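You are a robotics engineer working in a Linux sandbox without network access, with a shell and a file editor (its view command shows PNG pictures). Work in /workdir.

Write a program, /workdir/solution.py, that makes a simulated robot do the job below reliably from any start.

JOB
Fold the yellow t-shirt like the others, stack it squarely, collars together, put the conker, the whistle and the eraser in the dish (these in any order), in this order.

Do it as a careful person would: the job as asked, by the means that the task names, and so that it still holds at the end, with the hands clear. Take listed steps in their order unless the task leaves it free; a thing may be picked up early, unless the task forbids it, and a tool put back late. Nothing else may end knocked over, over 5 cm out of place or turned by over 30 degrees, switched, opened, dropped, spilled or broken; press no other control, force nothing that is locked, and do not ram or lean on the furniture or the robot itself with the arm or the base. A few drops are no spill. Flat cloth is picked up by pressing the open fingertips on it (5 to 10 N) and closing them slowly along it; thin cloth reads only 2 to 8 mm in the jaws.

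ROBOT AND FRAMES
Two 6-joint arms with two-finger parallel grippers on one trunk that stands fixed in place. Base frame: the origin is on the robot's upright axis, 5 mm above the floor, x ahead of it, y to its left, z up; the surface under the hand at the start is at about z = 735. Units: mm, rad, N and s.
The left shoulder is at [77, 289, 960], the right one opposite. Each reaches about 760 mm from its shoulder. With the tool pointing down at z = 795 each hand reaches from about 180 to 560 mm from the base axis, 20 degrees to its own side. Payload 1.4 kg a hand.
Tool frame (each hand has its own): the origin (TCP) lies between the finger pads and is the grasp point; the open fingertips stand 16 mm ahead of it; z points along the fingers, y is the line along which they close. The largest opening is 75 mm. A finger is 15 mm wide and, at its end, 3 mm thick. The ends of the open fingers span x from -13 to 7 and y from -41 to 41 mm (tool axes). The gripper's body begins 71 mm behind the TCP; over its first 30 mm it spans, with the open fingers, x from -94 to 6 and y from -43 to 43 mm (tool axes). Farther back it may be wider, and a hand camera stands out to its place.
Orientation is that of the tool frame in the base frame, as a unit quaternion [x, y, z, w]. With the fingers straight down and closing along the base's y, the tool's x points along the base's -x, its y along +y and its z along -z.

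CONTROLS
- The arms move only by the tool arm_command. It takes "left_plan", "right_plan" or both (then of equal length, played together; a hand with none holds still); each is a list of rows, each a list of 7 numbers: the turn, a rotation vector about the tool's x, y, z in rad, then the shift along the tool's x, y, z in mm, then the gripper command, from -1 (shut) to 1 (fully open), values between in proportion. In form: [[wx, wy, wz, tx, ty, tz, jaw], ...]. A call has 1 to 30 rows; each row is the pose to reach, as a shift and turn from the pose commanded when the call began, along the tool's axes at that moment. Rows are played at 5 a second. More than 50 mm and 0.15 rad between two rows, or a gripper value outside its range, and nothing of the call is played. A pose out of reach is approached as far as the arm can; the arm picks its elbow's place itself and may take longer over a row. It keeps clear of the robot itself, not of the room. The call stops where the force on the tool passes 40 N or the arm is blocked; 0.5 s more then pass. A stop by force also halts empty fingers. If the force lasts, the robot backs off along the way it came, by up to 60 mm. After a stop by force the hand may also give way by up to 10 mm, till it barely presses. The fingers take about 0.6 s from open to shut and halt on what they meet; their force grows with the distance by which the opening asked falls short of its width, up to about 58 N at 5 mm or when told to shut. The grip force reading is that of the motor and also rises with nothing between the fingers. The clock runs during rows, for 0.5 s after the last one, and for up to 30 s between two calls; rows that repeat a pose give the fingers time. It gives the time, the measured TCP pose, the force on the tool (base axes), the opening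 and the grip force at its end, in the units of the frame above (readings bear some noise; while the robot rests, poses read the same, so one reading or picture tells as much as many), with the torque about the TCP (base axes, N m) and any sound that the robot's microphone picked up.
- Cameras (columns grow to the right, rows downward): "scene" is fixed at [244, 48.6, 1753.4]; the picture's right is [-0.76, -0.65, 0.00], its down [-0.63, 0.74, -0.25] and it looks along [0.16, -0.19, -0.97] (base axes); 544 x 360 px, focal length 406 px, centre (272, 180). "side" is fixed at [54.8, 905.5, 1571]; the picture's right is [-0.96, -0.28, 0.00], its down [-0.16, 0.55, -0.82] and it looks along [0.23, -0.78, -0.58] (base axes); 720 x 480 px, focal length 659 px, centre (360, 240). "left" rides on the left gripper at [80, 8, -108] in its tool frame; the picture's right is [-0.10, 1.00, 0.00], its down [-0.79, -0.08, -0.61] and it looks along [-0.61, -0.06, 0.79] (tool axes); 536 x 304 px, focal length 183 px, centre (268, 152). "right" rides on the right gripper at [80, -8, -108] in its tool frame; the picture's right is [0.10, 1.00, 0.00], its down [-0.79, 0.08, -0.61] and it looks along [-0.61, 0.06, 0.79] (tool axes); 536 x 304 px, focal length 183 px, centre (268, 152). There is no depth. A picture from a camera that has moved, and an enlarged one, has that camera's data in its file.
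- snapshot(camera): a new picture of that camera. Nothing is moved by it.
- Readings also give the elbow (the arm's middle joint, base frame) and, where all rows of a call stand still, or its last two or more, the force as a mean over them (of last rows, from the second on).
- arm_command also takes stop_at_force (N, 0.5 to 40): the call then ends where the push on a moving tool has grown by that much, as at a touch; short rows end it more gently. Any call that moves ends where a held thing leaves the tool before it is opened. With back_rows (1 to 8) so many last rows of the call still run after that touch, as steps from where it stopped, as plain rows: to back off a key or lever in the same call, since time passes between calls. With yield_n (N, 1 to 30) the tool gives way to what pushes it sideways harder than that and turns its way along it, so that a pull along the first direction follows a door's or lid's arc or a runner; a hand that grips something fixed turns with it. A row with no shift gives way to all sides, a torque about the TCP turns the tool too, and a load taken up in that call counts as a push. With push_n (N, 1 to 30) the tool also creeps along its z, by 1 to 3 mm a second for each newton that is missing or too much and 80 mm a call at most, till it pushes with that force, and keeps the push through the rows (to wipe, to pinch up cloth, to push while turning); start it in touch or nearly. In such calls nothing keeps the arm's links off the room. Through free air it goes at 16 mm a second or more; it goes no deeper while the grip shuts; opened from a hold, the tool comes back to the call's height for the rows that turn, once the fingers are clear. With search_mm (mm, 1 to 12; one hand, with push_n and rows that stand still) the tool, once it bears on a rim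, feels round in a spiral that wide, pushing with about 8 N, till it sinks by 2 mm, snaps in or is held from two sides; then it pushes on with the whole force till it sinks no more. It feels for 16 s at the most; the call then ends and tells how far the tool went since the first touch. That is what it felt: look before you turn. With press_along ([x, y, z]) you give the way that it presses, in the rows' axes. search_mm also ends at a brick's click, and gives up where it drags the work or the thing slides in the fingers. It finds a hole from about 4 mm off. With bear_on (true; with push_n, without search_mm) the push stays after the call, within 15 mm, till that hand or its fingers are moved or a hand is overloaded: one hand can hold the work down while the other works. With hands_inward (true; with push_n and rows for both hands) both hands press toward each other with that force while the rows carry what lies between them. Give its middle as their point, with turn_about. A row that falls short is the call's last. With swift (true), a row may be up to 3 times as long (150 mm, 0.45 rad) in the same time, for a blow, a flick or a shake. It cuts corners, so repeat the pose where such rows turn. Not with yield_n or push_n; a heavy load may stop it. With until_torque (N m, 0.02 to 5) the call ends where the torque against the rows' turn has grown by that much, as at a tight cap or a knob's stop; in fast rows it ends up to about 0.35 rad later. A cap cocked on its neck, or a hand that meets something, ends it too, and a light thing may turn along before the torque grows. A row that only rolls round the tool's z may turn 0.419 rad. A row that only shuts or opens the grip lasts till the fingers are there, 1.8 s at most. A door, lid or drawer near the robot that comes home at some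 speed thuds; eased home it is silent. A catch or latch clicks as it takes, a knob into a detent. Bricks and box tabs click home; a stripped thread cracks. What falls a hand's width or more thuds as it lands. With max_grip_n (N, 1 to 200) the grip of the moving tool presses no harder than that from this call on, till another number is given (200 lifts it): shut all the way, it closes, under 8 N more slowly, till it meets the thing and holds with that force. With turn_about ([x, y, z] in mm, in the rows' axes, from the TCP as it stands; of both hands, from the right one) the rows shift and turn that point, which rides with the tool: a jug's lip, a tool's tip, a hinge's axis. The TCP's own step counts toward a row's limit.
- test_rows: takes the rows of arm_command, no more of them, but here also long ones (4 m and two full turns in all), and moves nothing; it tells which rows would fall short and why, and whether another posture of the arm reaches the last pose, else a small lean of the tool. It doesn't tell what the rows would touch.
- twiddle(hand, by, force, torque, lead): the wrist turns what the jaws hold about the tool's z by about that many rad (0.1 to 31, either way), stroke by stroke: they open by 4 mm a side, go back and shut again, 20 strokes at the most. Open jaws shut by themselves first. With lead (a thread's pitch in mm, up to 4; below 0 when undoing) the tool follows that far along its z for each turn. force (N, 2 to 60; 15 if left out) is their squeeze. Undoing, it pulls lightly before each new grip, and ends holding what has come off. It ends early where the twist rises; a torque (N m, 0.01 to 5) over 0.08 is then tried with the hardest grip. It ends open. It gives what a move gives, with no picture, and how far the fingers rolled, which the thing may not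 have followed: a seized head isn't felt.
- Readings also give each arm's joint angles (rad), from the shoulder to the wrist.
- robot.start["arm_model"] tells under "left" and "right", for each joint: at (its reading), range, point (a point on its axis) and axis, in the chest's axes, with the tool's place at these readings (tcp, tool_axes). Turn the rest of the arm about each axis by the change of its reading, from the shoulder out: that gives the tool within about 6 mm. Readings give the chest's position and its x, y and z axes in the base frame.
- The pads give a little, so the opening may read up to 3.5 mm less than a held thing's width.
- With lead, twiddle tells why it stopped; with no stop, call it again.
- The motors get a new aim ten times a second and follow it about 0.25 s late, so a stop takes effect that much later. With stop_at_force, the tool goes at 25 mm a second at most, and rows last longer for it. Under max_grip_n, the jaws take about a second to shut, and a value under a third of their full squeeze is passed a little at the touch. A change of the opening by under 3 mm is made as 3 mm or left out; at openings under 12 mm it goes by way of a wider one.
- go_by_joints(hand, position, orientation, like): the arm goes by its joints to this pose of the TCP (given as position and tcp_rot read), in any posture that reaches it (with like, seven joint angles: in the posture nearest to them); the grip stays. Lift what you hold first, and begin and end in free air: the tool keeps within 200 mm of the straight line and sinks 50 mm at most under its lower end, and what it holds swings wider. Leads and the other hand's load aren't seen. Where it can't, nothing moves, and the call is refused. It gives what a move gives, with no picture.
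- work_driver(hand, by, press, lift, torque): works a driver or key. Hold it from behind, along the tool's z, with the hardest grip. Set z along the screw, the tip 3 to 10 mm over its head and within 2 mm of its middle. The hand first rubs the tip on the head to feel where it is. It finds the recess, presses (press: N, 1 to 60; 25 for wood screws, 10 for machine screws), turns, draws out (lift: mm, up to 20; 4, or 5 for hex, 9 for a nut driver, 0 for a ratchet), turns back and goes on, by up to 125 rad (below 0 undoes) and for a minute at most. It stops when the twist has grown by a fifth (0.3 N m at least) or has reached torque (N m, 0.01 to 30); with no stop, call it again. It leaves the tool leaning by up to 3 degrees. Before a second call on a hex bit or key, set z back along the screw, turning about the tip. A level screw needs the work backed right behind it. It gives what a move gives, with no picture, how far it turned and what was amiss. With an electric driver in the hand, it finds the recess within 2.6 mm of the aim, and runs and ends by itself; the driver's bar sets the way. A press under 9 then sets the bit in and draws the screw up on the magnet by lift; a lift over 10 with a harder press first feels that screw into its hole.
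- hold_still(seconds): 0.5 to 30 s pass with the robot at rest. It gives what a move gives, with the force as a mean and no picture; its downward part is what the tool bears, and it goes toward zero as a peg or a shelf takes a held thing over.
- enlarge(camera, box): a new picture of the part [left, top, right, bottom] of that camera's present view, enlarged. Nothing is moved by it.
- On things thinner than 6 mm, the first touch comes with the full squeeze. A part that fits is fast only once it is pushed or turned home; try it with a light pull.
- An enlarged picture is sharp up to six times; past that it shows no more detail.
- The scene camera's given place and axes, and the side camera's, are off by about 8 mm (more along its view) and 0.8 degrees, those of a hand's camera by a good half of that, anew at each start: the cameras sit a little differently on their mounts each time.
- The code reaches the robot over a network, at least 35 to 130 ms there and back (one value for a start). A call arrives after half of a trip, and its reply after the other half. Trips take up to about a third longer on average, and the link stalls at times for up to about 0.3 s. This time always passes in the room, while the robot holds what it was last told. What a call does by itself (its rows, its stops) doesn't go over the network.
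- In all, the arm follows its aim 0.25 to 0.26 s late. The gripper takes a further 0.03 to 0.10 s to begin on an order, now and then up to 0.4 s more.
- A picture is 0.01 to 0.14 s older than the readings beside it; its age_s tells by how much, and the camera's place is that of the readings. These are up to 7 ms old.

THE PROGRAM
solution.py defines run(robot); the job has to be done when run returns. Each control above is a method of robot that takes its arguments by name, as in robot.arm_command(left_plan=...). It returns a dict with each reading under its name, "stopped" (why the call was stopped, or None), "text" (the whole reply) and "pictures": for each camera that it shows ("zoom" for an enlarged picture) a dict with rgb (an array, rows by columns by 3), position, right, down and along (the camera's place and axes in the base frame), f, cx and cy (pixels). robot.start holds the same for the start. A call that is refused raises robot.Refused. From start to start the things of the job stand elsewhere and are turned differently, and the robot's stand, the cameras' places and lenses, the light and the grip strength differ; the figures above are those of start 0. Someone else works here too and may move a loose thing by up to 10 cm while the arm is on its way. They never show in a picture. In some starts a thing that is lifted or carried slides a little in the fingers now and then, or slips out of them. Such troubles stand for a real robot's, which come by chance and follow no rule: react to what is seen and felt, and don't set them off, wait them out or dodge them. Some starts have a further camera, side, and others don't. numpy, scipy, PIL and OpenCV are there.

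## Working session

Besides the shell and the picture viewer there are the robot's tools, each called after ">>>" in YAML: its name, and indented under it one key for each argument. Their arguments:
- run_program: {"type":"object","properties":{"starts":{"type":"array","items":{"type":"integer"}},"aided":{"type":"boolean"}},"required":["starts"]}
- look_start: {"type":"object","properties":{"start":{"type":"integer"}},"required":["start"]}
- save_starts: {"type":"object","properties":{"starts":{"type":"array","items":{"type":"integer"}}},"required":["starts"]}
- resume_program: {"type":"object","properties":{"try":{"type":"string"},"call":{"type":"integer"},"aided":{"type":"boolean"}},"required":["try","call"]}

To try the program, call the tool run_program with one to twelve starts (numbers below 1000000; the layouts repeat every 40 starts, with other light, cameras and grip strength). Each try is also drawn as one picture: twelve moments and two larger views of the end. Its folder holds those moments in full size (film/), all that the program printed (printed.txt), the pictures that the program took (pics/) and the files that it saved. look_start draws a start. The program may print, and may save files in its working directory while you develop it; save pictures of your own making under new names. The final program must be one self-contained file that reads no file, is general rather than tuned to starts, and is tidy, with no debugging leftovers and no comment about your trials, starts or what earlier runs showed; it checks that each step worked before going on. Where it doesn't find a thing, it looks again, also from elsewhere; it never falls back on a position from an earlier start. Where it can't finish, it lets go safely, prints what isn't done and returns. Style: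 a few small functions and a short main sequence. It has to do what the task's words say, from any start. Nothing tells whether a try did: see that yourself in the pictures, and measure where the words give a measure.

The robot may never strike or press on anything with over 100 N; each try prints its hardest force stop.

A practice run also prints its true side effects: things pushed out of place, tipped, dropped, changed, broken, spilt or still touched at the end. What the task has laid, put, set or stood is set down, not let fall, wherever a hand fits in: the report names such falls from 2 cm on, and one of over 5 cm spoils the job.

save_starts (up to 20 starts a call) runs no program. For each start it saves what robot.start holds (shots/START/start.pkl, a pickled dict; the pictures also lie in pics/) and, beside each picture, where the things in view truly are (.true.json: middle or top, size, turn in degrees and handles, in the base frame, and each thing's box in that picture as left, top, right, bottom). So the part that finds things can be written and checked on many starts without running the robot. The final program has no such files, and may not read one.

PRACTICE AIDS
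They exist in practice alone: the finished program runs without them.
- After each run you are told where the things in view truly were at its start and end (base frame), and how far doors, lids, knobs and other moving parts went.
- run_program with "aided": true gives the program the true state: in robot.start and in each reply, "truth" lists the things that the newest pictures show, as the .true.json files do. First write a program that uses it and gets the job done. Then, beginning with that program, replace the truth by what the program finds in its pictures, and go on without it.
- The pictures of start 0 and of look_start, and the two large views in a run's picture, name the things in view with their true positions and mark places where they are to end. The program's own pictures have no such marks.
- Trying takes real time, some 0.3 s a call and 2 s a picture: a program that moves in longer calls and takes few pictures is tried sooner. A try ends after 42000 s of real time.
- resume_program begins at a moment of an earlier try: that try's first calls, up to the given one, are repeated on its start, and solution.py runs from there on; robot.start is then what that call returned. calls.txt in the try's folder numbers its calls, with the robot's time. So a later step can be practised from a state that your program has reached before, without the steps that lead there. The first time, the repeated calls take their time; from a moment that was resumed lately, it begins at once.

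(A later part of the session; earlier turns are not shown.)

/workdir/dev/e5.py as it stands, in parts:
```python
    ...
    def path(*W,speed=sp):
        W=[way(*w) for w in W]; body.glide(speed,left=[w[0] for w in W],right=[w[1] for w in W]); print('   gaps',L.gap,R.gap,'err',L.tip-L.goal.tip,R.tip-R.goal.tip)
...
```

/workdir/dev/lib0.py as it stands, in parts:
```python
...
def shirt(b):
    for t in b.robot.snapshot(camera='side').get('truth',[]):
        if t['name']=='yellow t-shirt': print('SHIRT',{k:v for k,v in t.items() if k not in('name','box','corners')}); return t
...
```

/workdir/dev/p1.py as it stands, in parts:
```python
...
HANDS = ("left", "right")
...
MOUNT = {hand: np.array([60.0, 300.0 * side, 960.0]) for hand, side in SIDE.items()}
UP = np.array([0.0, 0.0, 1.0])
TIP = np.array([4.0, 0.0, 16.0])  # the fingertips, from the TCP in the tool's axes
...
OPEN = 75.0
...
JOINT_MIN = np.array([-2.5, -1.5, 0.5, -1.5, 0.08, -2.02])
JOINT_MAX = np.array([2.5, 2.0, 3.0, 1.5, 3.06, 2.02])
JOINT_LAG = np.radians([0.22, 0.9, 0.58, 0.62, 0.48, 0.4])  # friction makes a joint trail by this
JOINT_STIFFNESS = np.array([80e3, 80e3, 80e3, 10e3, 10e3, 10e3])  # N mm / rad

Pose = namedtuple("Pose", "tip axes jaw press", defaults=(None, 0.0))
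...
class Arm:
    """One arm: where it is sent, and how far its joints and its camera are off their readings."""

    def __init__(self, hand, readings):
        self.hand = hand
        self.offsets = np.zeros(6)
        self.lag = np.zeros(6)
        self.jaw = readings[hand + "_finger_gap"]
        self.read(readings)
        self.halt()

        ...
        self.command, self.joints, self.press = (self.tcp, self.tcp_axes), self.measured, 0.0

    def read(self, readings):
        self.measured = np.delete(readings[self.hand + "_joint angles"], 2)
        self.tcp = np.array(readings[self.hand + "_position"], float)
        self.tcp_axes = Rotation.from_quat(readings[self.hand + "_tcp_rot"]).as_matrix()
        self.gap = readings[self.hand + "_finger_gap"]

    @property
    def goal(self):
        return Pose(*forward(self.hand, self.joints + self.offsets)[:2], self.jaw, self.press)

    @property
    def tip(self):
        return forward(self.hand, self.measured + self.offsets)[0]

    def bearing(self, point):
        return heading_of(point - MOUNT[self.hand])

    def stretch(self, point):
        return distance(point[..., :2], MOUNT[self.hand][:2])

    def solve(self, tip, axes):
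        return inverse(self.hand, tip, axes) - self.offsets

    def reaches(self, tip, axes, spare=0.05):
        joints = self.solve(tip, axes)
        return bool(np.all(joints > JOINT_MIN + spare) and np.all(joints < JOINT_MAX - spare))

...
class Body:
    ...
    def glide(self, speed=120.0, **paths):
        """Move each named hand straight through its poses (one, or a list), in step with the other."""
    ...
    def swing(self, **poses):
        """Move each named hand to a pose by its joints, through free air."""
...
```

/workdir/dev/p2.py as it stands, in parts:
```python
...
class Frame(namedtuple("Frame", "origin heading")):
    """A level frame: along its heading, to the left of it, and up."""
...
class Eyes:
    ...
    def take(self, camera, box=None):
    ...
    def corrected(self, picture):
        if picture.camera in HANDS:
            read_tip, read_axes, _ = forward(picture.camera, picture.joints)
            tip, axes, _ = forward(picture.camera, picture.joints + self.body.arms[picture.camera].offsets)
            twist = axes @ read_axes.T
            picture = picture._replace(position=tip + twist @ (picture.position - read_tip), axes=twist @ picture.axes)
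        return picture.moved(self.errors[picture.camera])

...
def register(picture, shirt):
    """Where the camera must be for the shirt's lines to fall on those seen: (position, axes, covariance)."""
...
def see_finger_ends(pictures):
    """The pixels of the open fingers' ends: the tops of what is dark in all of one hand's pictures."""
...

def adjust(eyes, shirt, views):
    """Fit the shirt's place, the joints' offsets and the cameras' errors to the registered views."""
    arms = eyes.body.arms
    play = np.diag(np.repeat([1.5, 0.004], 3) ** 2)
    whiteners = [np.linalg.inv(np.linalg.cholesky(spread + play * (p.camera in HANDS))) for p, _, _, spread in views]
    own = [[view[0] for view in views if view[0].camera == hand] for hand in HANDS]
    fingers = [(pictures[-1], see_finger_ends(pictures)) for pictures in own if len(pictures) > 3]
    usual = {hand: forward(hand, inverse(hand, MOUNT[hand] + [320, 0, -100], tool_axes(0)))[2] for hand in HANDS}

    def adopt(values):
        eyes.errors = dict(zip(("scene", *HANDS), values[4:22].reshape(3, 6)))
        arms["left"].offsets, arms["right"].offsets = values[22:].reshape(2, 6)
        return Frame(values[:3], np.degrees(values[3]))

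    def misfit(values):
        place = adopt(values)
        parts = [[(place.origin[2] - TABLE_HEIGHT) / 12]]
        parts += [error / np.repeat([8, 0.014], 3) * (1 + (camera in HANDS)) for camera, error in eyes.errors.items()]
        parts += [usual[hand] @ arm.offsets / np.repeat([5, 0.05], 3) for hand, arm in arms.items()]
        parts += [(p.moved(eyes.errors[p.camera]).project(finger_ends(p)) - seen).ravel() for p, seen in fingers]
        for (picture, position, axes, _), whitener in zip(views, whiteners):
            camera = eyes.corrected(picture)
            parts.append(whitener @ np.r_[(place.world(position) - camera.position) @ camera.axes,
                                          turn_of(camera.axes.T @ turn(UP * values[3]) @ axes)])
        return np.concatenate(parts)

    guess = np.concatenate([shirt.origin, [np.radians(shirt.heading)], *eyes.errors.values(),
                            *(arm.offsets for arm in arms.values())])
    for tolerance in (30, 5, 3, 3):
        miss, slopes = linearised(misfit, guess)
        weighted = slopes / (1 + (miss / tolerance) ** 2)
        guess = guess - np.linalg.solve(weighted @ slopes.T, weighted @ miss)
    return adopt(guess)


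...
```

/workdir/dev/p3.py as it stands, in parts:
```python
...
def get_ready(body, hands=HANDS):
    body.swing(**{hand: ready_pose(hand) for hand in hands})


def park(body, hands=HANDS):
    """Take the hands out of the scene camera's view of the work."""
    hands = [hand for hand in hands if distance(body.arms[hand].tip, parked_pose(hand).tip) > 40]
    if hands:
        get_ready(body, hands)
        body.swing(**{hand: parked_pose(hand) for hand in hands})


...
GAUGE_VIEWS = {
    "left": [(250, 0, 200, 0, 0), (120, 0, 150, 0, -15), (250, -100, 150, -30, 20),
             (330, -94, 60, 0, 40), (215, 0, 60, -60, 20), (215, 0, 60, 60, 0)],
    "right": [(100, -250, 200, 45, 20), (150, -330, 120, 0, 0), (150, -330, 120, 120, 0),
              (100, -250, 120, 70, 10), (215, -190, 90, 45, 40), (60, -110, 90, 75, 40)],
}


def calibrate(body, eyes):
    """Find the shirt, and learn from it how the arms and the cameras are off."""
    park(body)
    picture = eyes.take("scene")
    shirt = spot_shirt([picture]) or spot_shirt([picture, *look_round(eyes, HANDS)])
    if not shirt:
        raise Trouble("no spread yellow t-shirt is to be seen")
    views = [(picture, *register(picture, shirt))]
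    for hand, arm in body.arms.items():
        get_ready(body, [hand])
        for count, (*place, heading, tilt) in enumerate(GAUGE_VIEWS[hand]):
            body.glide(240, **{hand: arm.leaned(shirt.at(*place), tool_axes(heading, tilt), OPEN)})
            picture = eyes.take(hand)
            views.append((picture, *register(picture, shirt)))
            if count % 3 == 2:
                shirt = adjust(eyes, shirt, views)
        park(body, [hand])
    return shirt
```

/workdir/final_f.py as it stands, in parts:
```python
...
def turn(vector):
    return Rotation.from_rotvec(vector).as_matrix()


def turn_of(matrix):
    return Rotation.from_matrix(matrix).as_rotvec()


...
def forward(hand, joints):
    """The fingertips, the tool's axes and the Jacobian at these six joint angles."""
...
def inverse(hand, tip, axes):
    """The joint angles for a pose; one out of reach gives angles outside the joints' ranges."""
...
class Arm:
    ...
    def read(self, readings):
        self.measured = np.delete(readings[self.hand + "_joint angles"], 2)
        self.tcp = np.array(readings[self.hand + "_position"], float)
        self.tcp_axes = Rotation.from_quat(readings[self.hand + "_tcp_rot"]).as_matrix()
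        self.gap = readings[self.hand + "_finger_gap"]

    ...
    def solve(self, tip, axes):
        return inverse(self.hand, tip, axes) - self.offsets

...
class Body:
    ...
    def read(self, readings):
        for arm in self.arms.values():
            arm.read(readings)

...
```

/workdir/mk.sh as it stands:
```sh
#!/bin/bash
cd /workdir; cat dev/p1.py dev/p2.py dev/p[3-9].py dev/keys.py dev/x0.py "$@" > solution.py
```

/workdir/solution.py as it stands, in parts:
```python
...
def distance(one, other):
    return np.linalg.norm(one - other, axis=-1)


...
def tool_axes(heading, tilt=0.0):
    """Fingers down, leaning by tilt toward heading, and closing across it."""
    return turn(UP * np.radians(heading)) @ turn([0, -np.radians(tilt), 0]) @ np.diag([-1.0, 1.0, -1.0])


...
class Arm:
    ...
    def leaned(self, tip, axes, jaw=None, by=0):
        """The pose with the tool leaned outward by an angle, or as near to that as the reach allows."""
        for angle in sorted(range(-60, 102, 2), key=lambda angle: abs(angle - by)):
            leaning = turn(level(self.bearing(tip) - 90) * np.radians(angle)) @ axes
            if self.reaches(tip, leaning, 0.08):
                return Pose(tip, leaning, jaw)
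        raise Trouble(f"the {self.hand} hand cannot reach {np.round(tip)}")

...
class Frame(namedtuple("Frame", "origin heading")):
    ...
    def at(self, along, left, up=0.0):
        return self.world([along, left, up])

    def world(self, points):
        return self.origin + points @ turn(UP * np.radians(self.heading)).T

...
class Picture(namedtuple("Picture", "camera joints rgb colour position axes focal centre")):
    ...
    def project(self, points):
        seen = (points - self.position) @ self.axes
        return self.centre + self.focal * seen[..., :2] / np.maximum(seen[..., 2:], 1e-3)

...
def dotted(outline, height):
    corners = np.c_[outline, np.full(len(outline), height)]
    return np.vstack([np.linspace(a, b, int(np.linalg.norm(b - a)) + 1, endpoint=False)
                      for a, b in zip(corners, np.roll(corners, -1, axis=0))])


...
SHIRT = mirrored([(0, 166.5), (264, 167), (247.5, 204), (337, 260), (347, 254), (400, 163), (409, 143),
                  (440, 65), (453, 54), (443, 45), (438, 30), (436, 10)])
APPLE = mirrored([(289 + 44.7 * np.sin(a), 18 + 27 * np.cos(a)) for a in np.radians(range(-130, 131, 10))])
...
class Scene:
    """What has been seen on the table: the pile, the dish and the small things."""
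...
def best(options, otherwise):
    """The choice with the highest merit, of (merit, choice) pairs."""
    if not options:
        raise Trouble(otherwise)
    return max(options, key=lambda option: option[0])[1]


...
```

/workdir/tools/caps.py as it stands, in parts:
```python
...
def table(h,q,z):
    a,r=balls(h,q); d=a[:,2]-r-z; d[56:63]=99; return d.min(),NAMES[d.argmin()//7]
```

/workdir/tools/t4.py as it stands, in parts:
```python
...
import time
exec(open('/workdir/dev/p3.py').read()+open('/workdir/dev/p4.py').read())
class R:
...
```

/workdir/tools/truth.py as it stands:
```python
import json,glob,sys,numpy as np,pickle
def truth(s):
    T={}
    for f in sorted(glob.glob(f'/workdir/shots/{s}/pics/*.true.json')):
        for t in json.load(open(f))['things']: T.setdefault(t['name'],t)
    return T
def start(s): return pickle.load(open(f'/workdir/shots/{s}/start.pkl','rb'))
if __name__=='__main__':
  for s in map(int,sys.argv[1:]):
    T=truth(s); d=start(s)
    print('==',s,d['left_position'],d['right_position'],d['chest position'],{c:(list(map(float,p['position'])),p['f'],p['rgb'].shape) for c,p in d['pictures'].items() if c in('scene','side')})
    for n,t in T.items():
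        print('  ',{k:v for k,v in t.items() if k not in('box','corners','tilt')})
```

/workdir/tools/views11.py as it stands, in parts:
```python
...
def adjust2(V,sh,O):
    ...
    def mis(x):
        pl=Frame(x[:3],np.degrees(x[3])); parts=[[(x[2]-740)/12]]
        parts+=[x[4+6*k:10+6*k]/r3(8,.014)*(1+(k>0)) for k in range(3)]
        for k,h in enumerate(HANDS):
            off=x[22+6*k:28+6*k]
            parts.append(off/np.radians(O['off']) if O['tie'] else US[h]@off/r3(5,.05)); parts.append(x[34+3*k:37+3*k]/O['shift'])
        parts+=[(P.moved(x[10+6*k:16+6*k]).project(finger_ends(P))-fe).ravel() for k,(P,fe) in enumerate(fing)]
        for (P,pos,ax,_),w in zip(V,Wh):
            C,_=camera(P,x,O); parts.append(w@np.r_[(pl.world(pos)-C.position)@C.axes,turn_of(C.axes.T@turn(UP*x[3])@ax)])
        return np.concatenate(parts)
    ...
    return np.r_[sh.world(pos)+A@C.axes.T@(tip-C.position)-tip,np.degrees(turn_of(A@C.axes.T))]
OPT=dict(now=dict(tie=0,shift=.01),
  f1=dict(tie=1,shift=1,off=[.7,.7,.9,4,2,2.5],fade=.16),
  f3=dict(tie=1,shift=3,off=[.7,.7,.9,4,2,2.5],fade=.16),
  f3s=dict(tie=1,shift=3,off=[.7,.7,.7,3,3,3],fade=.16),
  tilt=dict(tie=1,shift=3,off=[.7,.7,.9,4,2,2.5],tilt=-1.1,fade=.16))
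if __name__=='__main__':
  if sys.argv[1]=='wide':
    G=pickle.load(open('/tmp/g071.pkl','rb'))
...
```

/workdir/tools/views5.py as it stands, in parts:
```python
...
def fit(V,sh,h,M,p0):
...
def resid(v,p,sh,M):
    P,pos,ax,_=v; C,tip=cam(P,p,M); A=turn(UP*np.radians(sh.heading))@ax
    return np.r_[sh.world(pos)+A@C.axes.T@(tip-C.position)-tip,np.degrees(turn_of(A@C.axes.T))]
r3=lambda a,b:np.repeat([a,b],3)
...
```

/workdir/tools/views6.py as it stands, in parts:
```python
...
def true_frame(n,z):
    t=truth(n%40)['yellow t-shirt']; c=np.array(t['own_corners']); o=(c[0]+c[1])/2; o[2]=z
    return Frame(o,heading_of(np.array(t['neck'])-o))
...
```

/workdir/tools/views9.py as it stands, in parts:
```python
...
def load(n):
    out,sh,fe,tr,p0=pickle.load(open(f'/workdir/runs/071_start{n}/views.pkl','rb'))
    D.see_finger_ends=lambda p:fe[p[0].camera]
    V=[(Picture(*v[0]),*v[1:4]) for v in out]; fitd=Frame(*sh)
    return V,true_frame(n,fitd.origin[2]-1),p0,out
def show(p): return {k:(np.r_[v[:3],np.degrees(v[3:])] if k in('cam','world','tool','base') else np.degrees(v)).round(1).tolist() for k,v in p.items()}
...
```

```bash
cd /workdir && cat > tools/views14.py <<'E'
import sys; sys.path.insert(0,'/workdir/tools')
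from views9 import *
import views5
def mk(kind,L):
    def tp(h,q,p,M):
        s=p['world'][:3]; off=p['off']; S=np.r_[s,0,0,0]
        if kind=='cart':
            t,a,_=forward(h,q+off); t=t+s/max(1,abs(np.linalg.solve(forward(h,q)[2],S)).max()/L)
        elif kind=='lin':
            d=np.linalg.solve(forward(h,q)[2],S); t,a,_=forward(h,q+off+d/max(1,abs(d).max()/L))
        elif kind=='exact':
            t,a,J=forward(h,q); s=s/max(1,abs(np.linalg.solve(J,S)).max()/L); t,a,_=forward(h,inverse(h,t+s,a)+off)
        elif kind=='iter':
            t0,a0,_=forward(h,q); u=q.copy()
            for _ in range(2):
                t,a,J=forward(h,u); d=np.linalg.solve(J,np.r_[t0+s-t,turn_of(a0@a.T)]); u=u+d/max(1,abs(d).max()/(L/2))
            t,a,_=forward(h,u+off)
        return t,turn(p['world'][3:])@a
    return tp
M=dict(off=r3(40,.08),cam=C,world=r3(40,.02))
for n in map(int,sys.argv[1:]):
    V,sh,p0,out=load(n); h='right'; U=[v for v in V if v[0].camera==h]; p=p0[h]
    for kind,L in (('cart',9),('cart',.14),('cart',.16),('cart',.18),('lin',.16),('lin',.18),('lin',.2),('exact',.16),('iter',.16),('iter',.18),('iter',.2)):
        views5.true_pose=mk(kind,L); p,c=fit(U,sh,h,M,p); p,c=fit(U,sh,h,M,p); r=np.array([resid(v,p,sh,M) for v in U])
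        print(n,kind,L,round(c),np.sqrt((r**2).mean(0))[:3],show(p),flush=True)
E
export OMP_NUM_THREADS=1 OPENBLAS_NUM_THREADS=1; timeout 560 python3 tools/views14.py 747 754 > /tmp/a.txt 2>&1 & timeout 560 python3 tools/views14.py 37 741 > /tmp/b.txt 2>&1; wait; cat /tmp/a.txt /tmp/b.txt
```

```text
747 cart 9 232 [4.4 1.7 1.7] {'off': [0.5, 0.9, -1.7, 8.9, 1.6, -2.8], 'cam': [-1.6, 6.7, 6.2, 0.3, 0.3, 0.4], 'world': [24.7, 5.3, -8.9, 0.5, -1.1, 0.0]}
747 cart 0.14 111 [1.3 1.5 1.3] {'off': [1.0, 1.0, -0.8, 7.5, 1.5, -2.8], 'cam': [-1.2, 6.5, 7.9, 0.3, 0.1, 0.4], 'world': [27.7, -0.7, -4.8, 0.1, -0.7, -0.4]}
747 cart 0.16 106 [1.3 1.3 1.3] {'off': [1.0, 0.7, -0.1, 7.2, 1.5, -2.8], 'cam': [-1.2, 6.5, 7.7, 0.3, 0.1, 0.4], 'world': [29.4, 0.4, -3.4, 0.2, -0.8, -0.4]}
747 cart 0.18 107 [1.3 1.3 1.3] {'off': [1.0, 0.4, 0.6, 6.9, 1.5, -2.7], 'cam': [-1.2, 6.5, 7.3, 0.3, 0.2, 0.4], 'world': [31.0, 1.6, -2.1, 0.2, -0.9, -0.4]}
747 lin 0.16 122 [1.3 1.4 1.3] {'off': [1.0, 0.9, -0.7, 7.6, 1.6, -2.7], 'cam': [-1.1, 6.7, 8.0, 0.3, 0.1, 0.4], 'world': [29.3, -0.1, -3.4, 0.0, -1.0, -0.3]}
747 lin 0.18 119 [1.3 1.4 1.4] {'off': [1.0, 0.6, -0.1, 7.3, 1.6, -2.7], 'cam': [-1.1, 6.7, 7.7, 0.3, 0.1, 0.4], 'world': [30.9, 1.0, -2.2, 0.1, -1.0, -0.3]}
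747 lin 0.2 119 [1.4 1.3 1.4] {'off': [1.0, 0.4, 0.4, 7.1, 1.6, -2.7], 'cam': [-1.1, 6.7, 7.3, 0.3, 0.1, 0.4], 'world': [32.2, 2.1, -1.3, 0.1, -1.1, -0.3]}
747 exact 0.16 117 [1.3 1.4 1.4] {'off': [1.0, 0.7, -0.3, 7.5, 1.6, -2.7], 'cam': [-1.2, 6.6, 7.8, 0.3, 0.1, 0.4], 'world': [30.3, -0.5, -3.8, 0.2, -1.1, -0.3]}
747 iter 0.16 122 [1.3 1.5 1.3] {'off': [1.0, 0.8, -0.7, 7.6, 1.6, -2.8], 'cam': [-1.1, 6.6, 8.2, 0.3, 0.1, 0.4], 'world': [29.2, -1.4, -4.5, 0.1, -0.9, -0.4]}
747 iter 0.18 118 [1.3 1.4 1.3] {'off': [1.0, 0.6, -0.1, 7.4, 1.6, -2.7], 'cam': [-1.1, 6.6, 8.0, 0.3, 0.1, 0.4], 'world': [30.8, -0.5, -3.5, 0.1, -1.0, -0.4]}
747 iter 0.2 117 [1.3 1.4 1.4] {'off': [1.0, 0.4, 0.4, 7.2, 1.6, -2.7], 'cam': [-1.1, 6.6, 7.8, 0.3, 0.1, 0.4], 'world': [32.2, 0.4, -2.6, 0.2, -1.1, -0.4]}
754 cart 9 147 [2.5 2.3 2. ] {'off': [-0.3, 0.8, 0.2, 4.2, -0.5, -2.2], 'cam': [1.0, 4.3, 2.4, -0.0, -0.0, -0.0], 'world': [18.6, 1.9, 0.9, 0.3, -1.3, -0.2]}
754 cart 0.14 140 [2.  2.4 1.8] {'off': [-0.3, 0.9, 0.1, 4.0, -0.6, -2.2], 'cam': [1.1, 4.3, 3.0, -0.0, -0.1, -0.0], 'world': [17.8, -0.2, 1.0, 0.1, -1.1, -0.3]}
754 cart 0.16 135 [1.9 2.3 1.8] {'off': [-0.2, 0.7, 0.6, 3.7, -0.6, -2.2], 'cam': [1.1, 4.2, 2.7, -0.0, -0.0, -0.0], 'world': [19.2, 0.5, 2.1, 0.1, -1.2, -0.3]}
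754 cart 0.18 134 [1.9 2.2 1.9] {'off': [-0.2, 0.7, 0.5, 3.9, -0.6, -2.2], 'cam': [1.1, 4.3, 2.7, -0.0, -0.0, -0.0], 'world': [20.0, 0.4, 1.9, 0.2, -1.3, -0.4]}
754 lin 0.16 145 [2.  2.4 1.9] {'off': [-0.3, 0.7, 0.5, 3.7, -0.5, -2.2], 'cam': [1.0, 4.3, 2.8, -0.0, -0.1, -0.0], 'world': [18.7, 1.3, 1.7, -0.0, -1.1, -0.2]}
754 lin 0.18 141 [1.9 2.4 1.9] {'off': [-0.3, 0.6, 0.5, 3.9, -0.5, -2.2], 'cam': [1.0, 4.4, 2.7, -0.0, -0.0, -0.0], 'world': [19.4, 1.2, 1.1, 0.0, -1.2, -0.3]}
754 lin 0.2 139 [1.8 2.3 1.9] {'off': [-0.3, 0.5, 1.0, 3.5, -0.5, -2.2], 'cam': [1.0, 4.3, 2.4, -0.0, -0.0, -0.0], 'world': [20.3, 2.2, 3.2, 0.1, -1.3, -0.3]}
754 exact 0.16 141 [2.  2.3 1.9] {'off': [-0.3, 0.7, 0.6, 3.8, -0.5, -2.2], 'cam': [1.0, 4.2, 2.8, -0.0, -0.0, -0.0], 'world': [19.4, 0.5, 2.2, 0.1, -1.3, -0.3]}
754 iter 0.16 145 [2.  2.4 1.8] {'off': [-0.3, 0.7, 0.4, 3.9, -0.5, -2.2], 'cam': [1.0, 4.3, 3.0, -0.0, -0.1, -0.0], 'world': [18.4, 0.4, 1.1, -0.0, -1.2, -0.2]}
754 iter 0.18 142 [2.  2.4 1.9] {'off': [-0.3, 0.7, 0.3, 4.1, -0.5, -2.2], 'cam': [1.0, 4.3, 2.9, -0.0, -0.0, -0.0], 'world': [18.9, 0.4, 0.7, 0.1, -1.2, -0.3]}
754 iter 0.2 140 [1.9 2.3 1.9] {'off': [-0.2, 0.6, 0.7, 3.8, -0.5, -2.2], 'cam': [1.0, 4.2, 2.7, -0.0, -0.0, -0.0], 'world': [19.8, 0.9, 2.2, 0.1, -1.3, -0.3]}
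37 cart 9 123 [2.2 1.3 1.8] {'off': [-0.3, 1.5, -0.7, 7.3, 0.4, -1.8], 'cam': [4.2, 4.3, -1.8, -0.4, -0.1, -0.3], 'world': [24.0, 2.0, -6.5, -0.1, -2.0, 0.1]}
37 cart 0.14 106 [1.7 1.2 1.8] {'off': [-0.2, 2.0, -0.4, 6.2, 0.4, -2.0], 'cam': [4.0, 4.0, -2.1, -0.4, -0.2, -0.3], 'world': [24.0, 0.1, -1.7, -0.3, -1.8, -0.0]}
37 cart 0.16 104 [1.6 1.2 1.8] {'off': [-0.2, 1.7, 0.2, 6.1, 0.4, -2.0], 'cam': [4.0, 4.1, -2.2, -0.4, -0.2, -0.2], 'world': [24.9, 2.0, -0.6, -0.1, -1.9, 0.0]}
37 cart 0.18 106 [1.5 1.2 1.9] {'off': [-0.2, 1.6, 0.7, 6.0, 0.4, -2.0], 'cam': [4.0, 4.1, -2.5, -0.3, -0.2, -0.2], 'world': [26.6, 3.0, 0.5, 0.0, -2.1, -0.0]}
37 lin 0.16 112 [1.7 1.2 1.9] {'off': [-0.2, 1.6, 0.2, 5.9, 0.5, -2.0], 'cam': [3.9, 4.0, -2.0, -0.4, -0.2, -0.2], 'world': [25.0, 2.1, -0.9, -0.5, -1.9, 0.1]}
37 lin 0.18 111 [1.7 1.1 2. ] {'off': [-0.2, 1.5, 0.7, 5.8, 0.5, -2.0], 'cam': [3.9, 4.0, -2.2, -0.4, -0.2, -0.2], 'world': [26.4, 3.2, 0.2, -0.4, -2.1, 0.1]}
37 lin 0.2 112 [1.7 1.  2. ] {'off': [-0.1, 1.4, 0.9, 5.8, 0.4, -1.9], 'cam': [3.9, 4.1, -2.4, -0.4, -0.2, -0.2], 'world': [27.7, 3.7, 0.7, -0.3, -2.2, 0.0]}
37 exact 0.16 110 [1.6 1.2 1.9] {'off': [-0.3, 1.8, 0.1, 6.2, 0.5, -1.9], 'cam': [3.9, 3.9, -2.1, -0.4, -0.1, -0.2], 'world': [25.1, 1.8, -0.2, -0.2, -2.1, 0.2]}
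37 iter 0.16 111 [1.7 1.2 1.8] {'off': [-0.2, 1.7, 0.0, 6.0, 0.5, -1.9], 'cam': [3.9, 3.9, -1.8, -0.4, -0.2, -0.2], 'world': [24.5, 0.8, -1.3, -0.5, -2.0, 0.1]}
37 iter 0.18 110 [1.7 1.1 1.9] {'off': [-0.2, 1.6, 0.4, 6.0, 0.5, -1.9], 'cam': [3.9, 3.9, -1.9, -0.4, -0.2, -0.2], 'world': [26.1, 1.4, -0.6, -0.4, -2.1, 0.1]}
37 iter 0.2 110 [1.7 1.1 1.9] {'off': [-0.1, 1.5, 0.6, 6.0, 0.5, -1.9], 'cam': [4.0, 4.0, -2.1, -0.4, -0.2, -0.3], 'world': [27.3, 2.0, 0.3, -0.2, -2.2, 0.0]}
741 cart 9 74 [1.4 1.1 1.6] {'off': [-0.3, 0.1, 0.3, -2.7, -1.0, -2.0], 'cam': [1.3, -2.1, 0.7, 0.2, -0.3, -0.2], 'world': [-11.1, 0.6, 2.5, 0.1, -0.6, -0.5]}
741 cart 0.14 74 [1.4 1.1 1.6] {'off': [-0.3, 0.1, 0.3, -2.7, -1.0, -2.0], 'cam': [1.3, -2.1, 0.7, 0.2, -0.3, -0.2], 'world': [-11.1, 0.6, 2.5, 0.1, -0.6, -0.5]}
741 cart 0.16 74 [1.4 1.1 1.6] {'off': [-0.3, 0.1, 0.3, -2.7, -1.0, -2.0], 'cam': [1.3, -2.1, 0.7, 0.2, -0.3, -0.2], 'world': [-11.1, 0.6, 2.5, 0.1, -0.6, -0.5]}
741 cart 0.18 74 [1.4 1.1 1.6] {'off': [-0.3, 0.1, 0.3, -2.7, -1.0, -2.0], 'cam': [1.3, -2.1, 0.7, 0.2, -0.3, -0.2], 'world': [-11.1, 0.6, 2.5, 0.1, -0.6, -0.5]}
741 lin 0.16 75 [1.5 1.1 1.7] {'off': [-0.2, 0.1, 0.4, -2.8, -1.0, -2.0], 'cam': [1.3, -2.1, 0.5, 0.2, -0.3, -0.2], 'world': [-10.0, 0.5, 3.0, 0.0, -0.7, -0.6]}
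741 lin 0.18 75 [1.5 1.1 1.7] {'off': [-0.2, 0.1, 0.4, -2.8, -1.0, -2.0], 'cam': [1.3, -2.1, 0.5, 0.2, -0.3, -0.2], 'world': [-10.0, 0.5, 3.0, 0.0, -0.7, -0.6]}
741 lin 0.2 75 [1.5 1.1 1.7] {'off': [-0.2, 0.1, 0.4, -2.8, -1.0, -2.0], 'cam': [1.3, -2.1, 0.5, 0.2, -0.3, -0.2], 'world': [-10.0, 0.5, 3.0, 0.0, -0.7, -0.6]}
741 exact 0.16 74 [1.4 1.1 1.6] {'off': [-0.3, 0.1, 0.2, -2.6, -1.0, -2.0], 'cam': [1.3, -2.1, 0.7, 0.2, -0.3, -0.2], 'world': [-11.0, 0.4, 2.4, 0.1, -0.7, -0.5]}
741 iter 0.16 74 [1.4 1.1 1.6] {'off': [-0.3, 0.1, 0.3, -2.6, -1.0, -2.0], 'cam': [1.3, -2.1, 0.7, 0.2, -0.3, -0.2], 'world': [-10.9, 0.5, 2.5, 0.1, -0.7, -0.5]}
741 iter 0.18 74 [1.4 1.1 1.6] {'off': [-0.3, 0.1, 0.2, -2.6, -1.0, -2.0], 'cam': [1.3, -2.1, 0.7, 0.2, -0.3, -0.2], 'world': [-10.9, 0.5, 2.4, 0.1, -0.7, -0.5]}
741 iter 0.2 74 [1.4 1.1 1.6] {'off': [-0.3, 0.1, 0.2, -2.6, -1.0, -2.0], 'cam': [1.3, -2.1, 0.7, 0.2, -0.3, -0.2], 'world': [-10.9, 0.5, 2.4, 0.1, -0.7, -0.5]}
```

```bash
cd /workdir && python3 - <<'E'
s=open('tools/views11.py').read()
s=s.replace("parts.append(off/np.radians(O['off'])","parts.append((off-np.radians(O.get('mean',0)))/np.radians(O['off'])")
a=s.index("OPT=dict"); b=s.index("if __name__")
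s=s[:a]+"""OPT=dict(now=dict(tie=0,shift=.01),
  all3=dict(tie=1,shift=.01,off=[3]*6,fade=.17),
  all3s=dict(tie=1,shift=2,off=[3]*6,fade=.17),
  mid=dict(tie=1,shift=.01,off=[1.2,1.2,1.2,3.5,3.5,3.5],fade=.17),
  mean=dict(tie=1,shift=.01,off=[.7,.7,.7,3.5,3.5,3.5],mean=[0,.75,.2,0,0,0],fade=.17),
  tilt=dict(tie=1,shift=.01,off=[.7,.7,.7,3.5,3.5,3.5],mean=[0,.75,.2,0,0,0],tilt=-1.1,fade=.18))
"""+s[b:]
open('tools/views11.py','w').write(s)
E
export OMP_NUM_THREADS=1 OPENBLAS_NUM_THREADS=1; timeout 560 python3 tools/views11.py wide > /tmp/a.txt 2>&1 & timeout 560 python3 tools/views11.py hover > /tmp/b.txt 2>&1; wait; cat /tmp/a.txt; grep -E "^(11|13|14|18|26|27|34|5|12) |mean \[[0-9]{2}\." /tmp/b.txt
```

```text
747 now 99 shirt [-7. -1.] z 747.6 -1.1 left med [-0.4 0.6 1.1] |xy| [2.7 3.5] |z| [1.7 3.3] right med [-1.2 2.2 0.2] |xy| [3.2 8.7] |z| [1.2 3.4]
747 all3 66 shirt [2. 1.] z 746.7 -0.1 left med [-0.7 0.2 1.6] |xy| [2.2 4.1] |z| [2.2 4. ] right med [-0.5 1.8 -0.3] |xy| [2.4 3.9] |z| [1.5 3.3]
747 all3s 66 shirt [2. 1.] z 746.5 -0.1 left med [-0.9 0.2 1.2] |xy| [2.3 4. ] |z| [2. 3.6] right med [-0.5 1.8 -0.2] |xy| [2.4 3.8] |z| [1.6 3.3]
747 mid 66 shirt [1. 1.] z 746.5 0.0 left med [-0.4 0.7 1.1] |xy| [2.6 3.6] |z| [1.7 3.3] right med [-0.5 1.6 -0.5] |xy| [2.3 3.7] |z| [1.4 3.2]
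747 mean 71 shirt [1. 1.] z 746.1 0.0 left med [-0.7 1.4 0.8] |xy| [3.1 3.8] |z| [1.3 2.9] right med [-1. 1.3 -0.2] |xy| [2.2 3.8] |z| [1.2 2.4]
747 tilt 54 shirt [1. 1.] z 743.9 -0.0 left med [-1.4 -0.5 0.7] |xy| [2.3 3.3] |z| [1.4 2.7] right med [-0.8 0.7 0.1] |xy| [1.6 4.2] |z| [1. 2.]
754 now 85 shirt [-8. 2.] z 747.0 -0.3 left med [-1. -1.1 -0.2] |xy| [2.1 6.1] |z| [1.4 2.5] right med [-1.6 3.4 -0.5] |xy| [3.8 6.5] |z| [0.9 2.6]
754 all3 72 shirt [-1. -1.] z 745.7 0.5 left med [-1.1 -0.7 0.1] |xy| [2.3 6.1] |z| [1.3 2.3] right med [-1.4 0.9 -2.3] |xy| [2.4 4.1] |z| [2.5 6.6]
754 all3s 71 shirt [-1. -1.] z 745.8 0.5 left med [-1. -0.9 -0.1] |xy| [2.4 6.2] |z| [1.3 2.3] right med [-1.2 1.3 -1.9] |xy| [2.4 4. ] |z| [2.2 5.9]
754 mid 75 shirt [-1. -1.] z 745.8 0.4 left med [-0.9 -0.3 0.2] |xy| [2.3 5.9] |z| [1.2 2.2] right med [-1. 1. -2.2] |xy| [2.2 3.7] |z| [2.4 6.2]
754 mean 83 shirt [-1. -0.] z 745.8 0.4 left med [-1.2 -0.1 0.1] |xy| [2.5 5.8] |z| [1.1 1.8] right med [-0.9 1. -1.8] |xy| [2.3 3.5] |z| [2.1 5.2]
754 tilt 56 shirt [-2. 0.] z 744.2 0.2 left med [-2.2 -0.7 0.4] |xy| [2.5 6.6] |z| [0.9 1.9] right med [-0.9 0.5 -1.1] |xy| [2.1 3.8] |z| [1.7 3.5]
741 now 75 shirt [4. 1.] z 740.4 0.5 left med [ 0. -0.7 1.9] |xy| [2.6 3.9] |z| [2.2 4.5] right med [0.4 2.3 2.3] |xy| [3. 4.] |z| [2.3 4. ]
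741 all3 65 shirt [1. 1.] z 740.2 0.2 left med [0.3 1. 2.3] |xy| [2.5 4.8] |z| [2.7 4.9] right med [-1.2 -1.5 -0. ] |xy| [3. 4.7] |z| [0.9 2.2]
741 all3s 64 shirt [0. 0.] z 739.9 0.3 left med [-0.3 0.5 1.3] |xy| [2.1 4.4] |z| [2.1 3.6] right med [-1. -1.1 0.6] |xy| [2.6 4.1] |z| [1.1 2.3]
741 mid 67 shirt [-0. 1.] z 740.1 0.4 left med [-0.3 1.2 2. ] |xy| [2.4 4.6] |z| [2.4 4.3] right med [-1.1 -0.8 -0. ] |xy| [2.4 3.3] |z| [1. 2.2]
741 mean 70 shirt [-1. 1.] z 739.3 0.5 left med [-1. 1.9 1.3] |xy| [2.7 5.2] |z| [1.9 3.3] right med [-1. -0.6 -0.3] |xy| [2.2 3. ] |z| [1. 2.2]
741 tilt 56 shirt [-1. -0.] z 737.2 0.4 left med [-1.6 -0. 1.7] |xy| [2.3 5.5] |z| [1.7 3.3] right med [-0.9 -0.6 -0.5] |xy| [2. 3.1] |z| [1.1 2.6]
37 now 94 shirt [-9. 7.] z 742.9 0.5 left med [-2. 0.2 -3. ] |xy| [3.8 7.2] |z| [3. 4.5] right med [ 0.4 -3.4 -2.8] |xy| [5.1 9.1] |z| [2.8 5.8]
37 all3 79 shirt [0. 1.] z 744.5 0.2 left med [-0.8 1.3 1.3] |xy| [2.3 4.1] |z| [1.6 3.1] right med [-3.3 0.4 -0.1] |xy| [ 4.7 10. ] |z| [1.2 3.7]
37 all3s 86 shirt [-1. 4.] z 745.3 0.6 left med [-1. 1.7 1.3] |xy| [2.6 4.5] |z| [1.5 2.9] right med [-0.1 1.5 0.6] |xy| [2.5 4.1] |z| [1. 2.4]
37 mid 80 shirt [0. 1.] z 744.9 0.2 left med [-0.6 1.3 1.4] |xy| [2.5 3.9] |z| [1.7 3.5] right med [-3.6 -0.2 -0.1] |xy| [5. 9.6] |z| [1.1 2.8]
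37 mean 82 shirt [-1. 2.] z 744.1 0.3 left med [-1.3 1.5 0.4] |xy| [2.6 4.9] |z| [1.1 2.6] right med [-3.8 -0.5 -0.5] |xy| [5.1 9. ] |z| [1.2 3.2]
37 tilt 67 shirt [-1. 1.] z 742.3 0.1 left med [-2.1 1.3 0.2] |xy| [2.5 5.7] |z| [0.8 2.2] right med [-5.6 0.4 -0.4] |xy| [ 5.9 10.4] |z| [1.1 2.7]
5  now [ 3 -5 -1] all3 [ 3 -5 -1] all3s [ 3 -5 -1] mid [ 3 -5 -1] mean [ 3 -4 -0] tilt [ 3 -5 0]
11  now [-4 -4 -5] all3 [ 9 -8 -11] all3s [ 7 -7 -10] mid [ 8 -7 -11] mean [ 7 -7 -10] tilt [ 8 -8 -8]
12  now [-1 -2 -3] all3 [-0 -1 -5] all3s [-0 -1 -5] mid [-0 -1 -5] mean [-0 -1 -4] tilt [ 0 -1 -2]
13  now [-3 1 1] all3 [ 4 -1 -5] all3s [ 2 -1 -4] mid [ 3 -1 -4] mean [ 2 -1 -3] tilt [ 4 -2 -1]
14  now [ 1 0 -2] all3 [ 0 -0 -6] all3s [ 0 -0 -6] mid [ 1 -0 -5] mean [ 1 -0 -4] tilt [ 2 0 -2]
18  now [-5 4 -1] all3 [ 4 -1 -6] all3s [ 3 -1 -6] mid [ 3 -0 -6] mean [ 2 1 -4] tilt [ 3 -1 -3]
26  now [-4 -3 3] all3 [-4 -3 3] all3s [-5 -3 3] mid [-4 -3 3] mean [-4 -3 3] tilt [-4 -4 3]
27  now [-10 3 1] all3 [ 1 1 -8] all3s [ 1 1 -9] mid [ 1 0 -8] mean [ 0 1 -6] tilt [ 1 -1 -4]
34  now [-9 6 -2] all3 [ -1 3 -10] all3s [ -2 3 -10] mid [ -1 3 -10] mean [-2 3 -9] tilt [-2 3 -6]
now mean [76.9 -0.6  0.5 -3.1 -0.5 -0.8 -0.3 -2.6  1.4  0.1  0. ] sd [11.6  4.   4.   5.5  3.1  2.2  1.7  3.9  2.2  0.6  0. ]
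all3 mean [68.6  0.1  2.1 -2.6  0.8 -1.5 -1.9  0.4  0.3  0.3  0.8] sd [8.4 4.  4.1 5.3 2.2 1.8 3.3 1.1 1.1 0.2 1. ]
all3s mean [67.3  0.1  1.4 -2.8  0.6 -1.5 -1.9  0.3  0.2  0.3  0.5] sd [8.  4.1 4.1 5.4 1.9 1.8 3.2 0.9 1.1 0.2 0.9]
mid mean [69.7  0.3  1.9 -2.7  0.7 -1.4 -1.8 -0.2  0.4  0.3  0.4] sd [8.3 4.2 4.  5.4 2.1 1.8 3.2 1.1 0.9 0.2 1. ]
mean mean [74.   0.3  1.9 -2.8  0.5 -1.4 -1.3 -0.7  0.8  0.3 -0.2] sd [8.7 4.3 4.  5.5 1.9 1.7 2.8 1.1 0.9 0.2 1.1]
tilt mean [57.3 -0.7  1.5 -3.   1.2 -1.9 -0.4 -0.9 -0.2  0.2 -2.3] sd [8.1 4.2 3.8 5.6 2.2 1.8 2.2 0.7 0.6 0.1 1.1]
```

```bash
cd /workdir && cat > tools/views15.py <<'E'
import sys; sys.path.insert(0,'/workdir/tools')
from views11 import *
F=[true_frame(n,740) for n in range(40)]
print(np.array([[*f.origin[:2],f.heading] for f in F]).round().T)
V,sh,_=get(sorted(glob.glob('/tmp/x/*.pkl'))[0]); P=V[7][0]; rt,ra,_=forward('right',P.joints); arm=Scene(R).body.right
dots=dotted(SHIRT,0)[::10]; ap=dotted(APPLE,0)[::10]
for x,y,z,hd,tl in [(380,60,130,55,50),(380,60,130,65,40),(360,20,130,65,45),(420,0,130,70,50),(540,70,120,70,35),(540,70,120,85,35),(520,110,100,85,25),(580,0,120,80,40),(580,0,120,90,45),(600,-40,130,90,45),(560,40,110,90,35)]:
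    pose=arm.leaned(np.array([x,y,740.+z]),tool_axes(hd,tl)); T=pose.axes@ra.T; C=P._replace(position=pose.tip+T@(P.position-rt),axes=T@P.axes)
    def vis(f,d): px=C.project(f.world(d)); return np.mean((px>0).all(1)&(px<[536,304]).all(1))
    a=np.array([[vis(f,dots),vis(f,ap),distance(f.at(250,0),C.position)] for f in F])
    print((x,y,z,hd,tl),np.degrees(arm.solve(pose.tip,pose.axes)).round(),'outline',np.percentile(a[:,0],[0,20,50]),'apple',np.percentile(a[:,1],[0,20,50]),'dist',np.percentile(a[:,2],[0,50,100]).round())
E
python3 tools/views15.py; sed -n '/^def run/,$p' runs/071_start37/solution.py | tail -32
```

```text
[[296. 388. 355. 314. 314. 344. 286. 362. 274. 239. 345. 263. 252. 318. 250. 321. 308. 346. 293. 254. 228. 332. 311. 330. 248. 266. 380. 318. 360. 421. 350. 302. 322. 294. 210. 358. 348. 324. 330.
  168.]
 [246. 252. 283. 261. 348. 240. 420. 218. 292. 309. 264. 294. 228. 296. 208. 380. 272. 254. 262. 401. 292. 364. 240. 352. 420. 264. 322. 222. 266. 224. 305. 354. 380. 198. 232. 280. 286. 410. 318.
   82.]
 [-10.  -6.  -2.  -3.  -4.  -3.   3.  -7.   1.  -4.  -4.   3.  -6.  -5.  -9.  -7. -11.  -8.   2.   5.   5.  -4.  -1.  -5.   2.  -2. -11.  -9.  -6.  -7.  -9.  -7.  -2.  -1.  -1.  -1.   2.  -1.  -9.
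   41.]]
(380, 60, 130, 55, 50) [ 46.  19. 118.  -7.  83.  -6.] outline [0.6 0.9 1. ] apple [1. 1. 1.] dist [336. 451. 568.]
(380, 60, 130, 65, 40) [ 45.  24. 103.  14.  77. -15.] outline [0.7 0.9 1. ] apple [1. 1. 1.] dist [338. 451. 571.]
(360, 20, 130, 65, 45) [ 42.  14. 121.   3.  74. -17.] outline [0.7 1.  1. ] apple [1. 1. 1.] dist [374. 491. 613.]
(420, 0, 130, 70, 50) [ 31.  20. 114.   2.  62. -27.] outline [0.7 0.9 1. ] apple [1. 1. 1.] dist [360. 473. 612.]
(540, 70, 120, 70, 35) [ 34.  63.  36.  49.  70. -31.] outline [0.6 0.7 0.9] apple [1. 1. 1.] dist [286. 380. 524.]
(540, 70, 120, 85, 35) [ 33.  65.  34.  52.  62. -47.] outline [0.6 0.7 0.9] apple [1. 1. 1.] dist [291. 384. 528.]
(520, 110, 100, 85, 25) [ 39.  64.  40.  44.  72. -43.] outline [0.5 0.7 0.9] apple [1. 1. 1.] dist [247. 342. 484.]
(580, 0, 120, 80, 40) [ 23.  62.  41.  49.  57. -49.] outline [0.7 0.9 1. ] apple [1. 1. 1.] dist [351. 444. 595.]
(580, 0, 120, 90, 45) [ 21.  64.  38.  52.  48. -61.] outline [0.8 0.9 1. ] apple [1. 1. 1.] dist [354. 443. 599.]
(600, -40, 130, 90, 45) [ 17.  62.  41.  51.  46. -66.] outline [0.9 0.9 1. ] apple [1. 1. 1.] dist [398. 484. 642.]
(560, 40, 110, 90, 35) [ 28.  62.  42.  47.  59. -56.] outline [0.7 0.8 0.9] apple [1. 1. 1.] dist [314. 405. 555.]
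        scene.survey(THING_COUNT)
        place = make_room(scene)
        bring_near(scene)
        doubled = fold_across(scene, place)
        scene.survey()
        fold_onto_pile(scene, doubled)
        pat_flat(scene)
        if not lies_square(scene):
            print("Not done: the t-shirt is on the pile, but its edges are not seen to lie square with it.")
        del steps[0]
        fill_dish(scene, free=Frame(doubled.at(420, -40), doubled.heading))
    except (Trouble, robot.Refused) as trouble:
        print(f"Not done: {', and '.join(steps)}; {trouble}.")
        with suppress(Trouble, robot.Refused):
            let_go(scene)
            for hand in HANDS[::-1]:
                park(scene.body, [hand])

def run(robot):
    import pickle
    scene=Scene(robot); body=scene.body; shirt=scene.shirt=calibrate(body,scene.eyes); rng=np.random.default_rng(1); out=[]
    T={t['name']:t for t in robot.snapshot(camera='scene')['truth']}; fe={}
    for hand,arm in body.arms.items():
        get_ready(body,[hand]); n=0; pics=[]
        while n<(36 if hand=='right' else 24):
            tip=shirt.at(rng.uniform(30,420),rng.uniform(-330,-60) if hand=='right' else rng.uniform(-280,200),rng.uniform(110,260)); ax=tool_axes(rng.uniform(10,110) if hand=='right' else rng.uniform(-70,70),rng.uniform(-10,55))
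            if not arm.reaches(tip,ax,0.12) or tip[0]<330: continue
            n+=1; body.swing(**{hand:Pose(tip,ax,OPEN)}); P=scene.eyes.take(hand); pics.append(P)
            out.append((tuple(P._replace(rgb=None,colour=None)),*register(scene.eyes.corrected(P),shirt),arm.tcp,arm.tcp_axes))
        fe[hand]=see_finger_ends(pics); park(body,[hand])
    pickle.dump((out,tuple(shirt),fe,T,{h:dict(off=a.offsets,cam=scene.eyes.errors[h]) for h,a in body.arms.items()}),open('views.pkl','wb'))
    raise RuntimeError('experiment only')
```

```bash
cd /workdir && mkdir -p old/pre_shift && cp dev/p[1-6].py old/pre_shift/ && python3 - <<'E'
def sub(f,a,b):
    s=open(f).read(); assert s.count(a)==1,(f,a); open(f,'w').write(s.replace(a,b))
f='dev/p1.py'
sub(f,"""JOINT_STIFFNESS =""","""JOINT_SPREAD = np.radians([1.0, 1.0, 1.0, 3.5, 3.5, 3.5])  # how far a joint may be off its reading
JOINT_STIFFNESS =""")
sub(f,"""        self.offsets = np.zeros(6)
""","""        self.offsets, self.shift = np.zeros(6), np.zeros(3)
""")
sub(f,'"""One arm: where it is sent, and how far its joints and its camera are off their readings."""','"""One arm: where it is sent, and how far its joints and the arm as a whole are off their readings."""')
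sub(f,"""    @property
    def goal(self):
        return Pose(*forward(self.hand, self.joints + self.offsets)[:2], self.jaw, self.press)

    @property
    def tip(self):
        return forward(self.hand, self.measured + self.offsets)[0]
""",'''    def shift_at(self, joints):
        """The arm's shift, which fades as the arm stretches: it never amounts to over 0.17 rad in a joint."""
        jacobian = forward(self.hand, np.clip(joints, JOINT_MIN, JOINT_MAX))[2]
        return self.shift / max(np.abs(np.linalg.solve(jacobian, np.r_[self.shift, 0, 0, 0])).max() / 0.17, 1)

    def placed(self, joints):
        """Where the fingertips and the tool's axes truly are at these readings."""
        tip, axes, _ = forward(self.hand, joints + self.offsets)
        return tip + self.shift_at(joints), axes

    @property
    def goal(self):
        return Pose(*self.placed(self.joints), self.jaw, self.press)

    @property
    def tip(self):
        return self.placed(self.measured)[0]
''')
sub(f,"""        return inverse(self.hand, tip, axes) - self.offsets
""","""        shift = self.shift
        for _ in range(8):
            joints = inverse(self.hand, tip - shift, axes) - self.offsets
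            was, shift = shift, self.shift_at(joints)
            if distance(was, shift) < 0.2:
                break
        return joints
""")
f='dev/p2.py'
sub(f,"tip, axes, _ = forward(picture.camera, picture.joints + self.body.arms[picture.camera].offsets)","tip, axes = self.body.arms[picture.camera].placed(picture.joints)")
sub(f,"""    usual = {hand: forward(hand, inverse(hand, MOUNT[hand] + [320, 0, -100], tool_axes(0)))[2] for hand in HANDS}
""","")
sub(f,"""        arms["left"].offsets, arms["right"].offsets = values[22:].reshape(2, 6)
""","""        for arm, own in zip(arms.values(), values[22:].reshape(2, 9)):
            arm.offsets, arm.shift = own[:6], own[6:]
""")
sub(f,"""        parts += [usual[hand] @ arm.offsets / np.repeat([5, 0.05], 3) for hand, arm in arms.items()]
""","""        parts += [np.r_[arm.offsets / JOINT_SPREAD, error_ahead(arm) / 2] for arm in arms.values()]
""")
sub(f,"*(arm.offsets for arm in arms.values())])","*(np.r_[arm.offsets, arm.shift] for arm in arms.values())])")
sub(f,'''def adjust(eyes, shirt, views):
    """Fit the shirt's place, the joints' offsets and the cameras' errors to the registered views."""''','''def error_ahead(arm):
    """How far the TCP is off its reading straight ahead of the mount, where the readings are at their best."""
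    read_tip, read_axes = MOUNT[arm.hand] + [320, 0, -100], tool_axes(0)
    tip, axes = arm.placed(inverse(arm.hand, read_tip, read_axes))
    return tip - read_tip - (axes - read_axes) @ TIP


def adjust(eyes, shirt, views):
    """Fit the shirt's place and the arms' and cameras' errors to the registered views."""''')
f='dev/p3.py'
sub(f,"""(60, -110, 90, 75, 40)],
}
""","""(60, -110, 90, 75, 40)],
}
# More of them, from near and far: the fingertips in the base frame, and above the table.
REACH_VIEWS = {"left": [], "right": [(380, 60, 130, 65, 40), (530, 100, 120, 75, 35), (580, 10, 130, 80, 45)]}
""")
sub(f,"""        for count, (*place, heading, tilt) in enumerate(GAUGE_VIEWS[hand]):
            body.glide(240, **{hand: arm.leaned(shirt.at(*place), tool_axes(heading, tilt), OPEN)})
            picture = eyes.take(hand)
            views.append((picture, *register(picture, shirt)))
""","""        for count, (*place, heading, tilt) in enumerate(GAUGE_VIEWS[hand] + REACH_VIEWS[hand]):
            frame = shirt if count < len(GAUGE_VIEWS[hand]) else Frame(shirt.origin * UP, 0)
            body.glide(240, **{hand: arm.leaned(frame.at(*place), tool_axes(heading, tilt), OPEN)})
            picture = eyes.take(hand)
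            views.append((picture, *register(eyes.corrected(picture), shirt)))
""")
E
grep -n "offsets" dev/p*.py; cat > dev/e20.py <<'E'

_adjust=adjust; KEEP=[]
def adjust(eyes,shirt,views):
    KEEP[:]=views; return _adjust(eyes,shirt,views)
def run(robot):
    import pickle
    scene=Scene(robot); body=scene.body; shirt=scene.shirt=calibrate(body,scene.eyes); rng=np.random.default_rng(1); out=[]
    fe={h:see_finger_ends([v[0] for v in KEEP if v[0].camera==h]) for h in HANDS}
    for hand,arm in body.arms.items():
        print(hand,np.degrees(arm.offsets).round(1),arm.shift.round(1))
        get_ready(body,[hand]); n=0
        while n<(18 if hand=='right' else 10):
            tip=np.array([rng.uniform(340,640),rng.uniform(-60,190) if hand=='right' else rng.uniform(30,500),shirt.origin[2]+rng.uniform(110,200)]); ax=tool_axes(rng.uniform(45,95) if hand=='right' else rng.uniform(-20,80),rng.uniform(10,55))
            if not arm.reaches(tip,ax,0.1): continue
            n+=1; body.swing(**{hand:Pose(tip,ax,OPEN)}); P=scene.eyes.take(hand)
            out.append((tuple(P._replace(rgb=None,colour=None)),*register(scene.eyes.corrected(P),shirt)))
        park(body,[hand])
    pickle.dump(([(tuple(v[0]._replace(rgb=None,colour=None)),*v[1:]) for v in KEEP],out,tuple(shirt),fe),open('views.pkl','wb'))
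    raise RuntimeError('experiment only')
E
./mk.sh dev/e20.py && python3 -c "
import solution as S, numpy as np, pickle,sys
sys.path.insert(0,'tools')
from truth import start
class R: start=start(0)
a=S.Scene(R).body.right; a.shift=np.array([29.,0,-3]); a.offsets=np.radians([1,.7,0,7,1.5,-3])
for t in ([400,0,850],[560,40,850],[600,-40,870]):
    p=a.leaned(np.array(t,float),S.tool_axes(80,30)); q=a.solve(p.tip,p.axes); print(np.degrees(q).round(),a.placed(q)[0],a.shift_at(q))
"
```

```text
dev/p1.py:108:        self.offsets, self.shift = np.zeros(6), np.zeros(3)
dev/p1.py:130:        tip, axes, _ = forward(self.hand, joints + self.offsets)
dev/p1.py:150:            joints = inverse(self.hand, tip - shift, axes) - self.offsets
dev/p2.py:273:            arm.offsets, arm.shift = own[:6], own[6:]
dev/p2.py:280:        parts += [np.r_[arm.offsets / JOINT_SPREAD, error_ahead(arm) / 2] for arm in arms.values()]
dev/p2.py:289:                            *(np.r_[arm.offsets, arm.shift] for arm in arms.values())])
dev/p5.py:94:    joints = np.linspace(arm.joints, arm.solve(end.tip, end.axes), 16) + arm.offsets
[ 39.  24. 102.  23.  70. -33.] [400.   0. 850.] [29.  0. -3.]
[ 30.  58.  46.  39.  66. -41.] [560.  40. 850.] [15.   0.  -1.5]
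[ 21.  57.  44.  44.  63. -51.] [599.9 -40.  870. ] [13.1  0.  -1.4]
```

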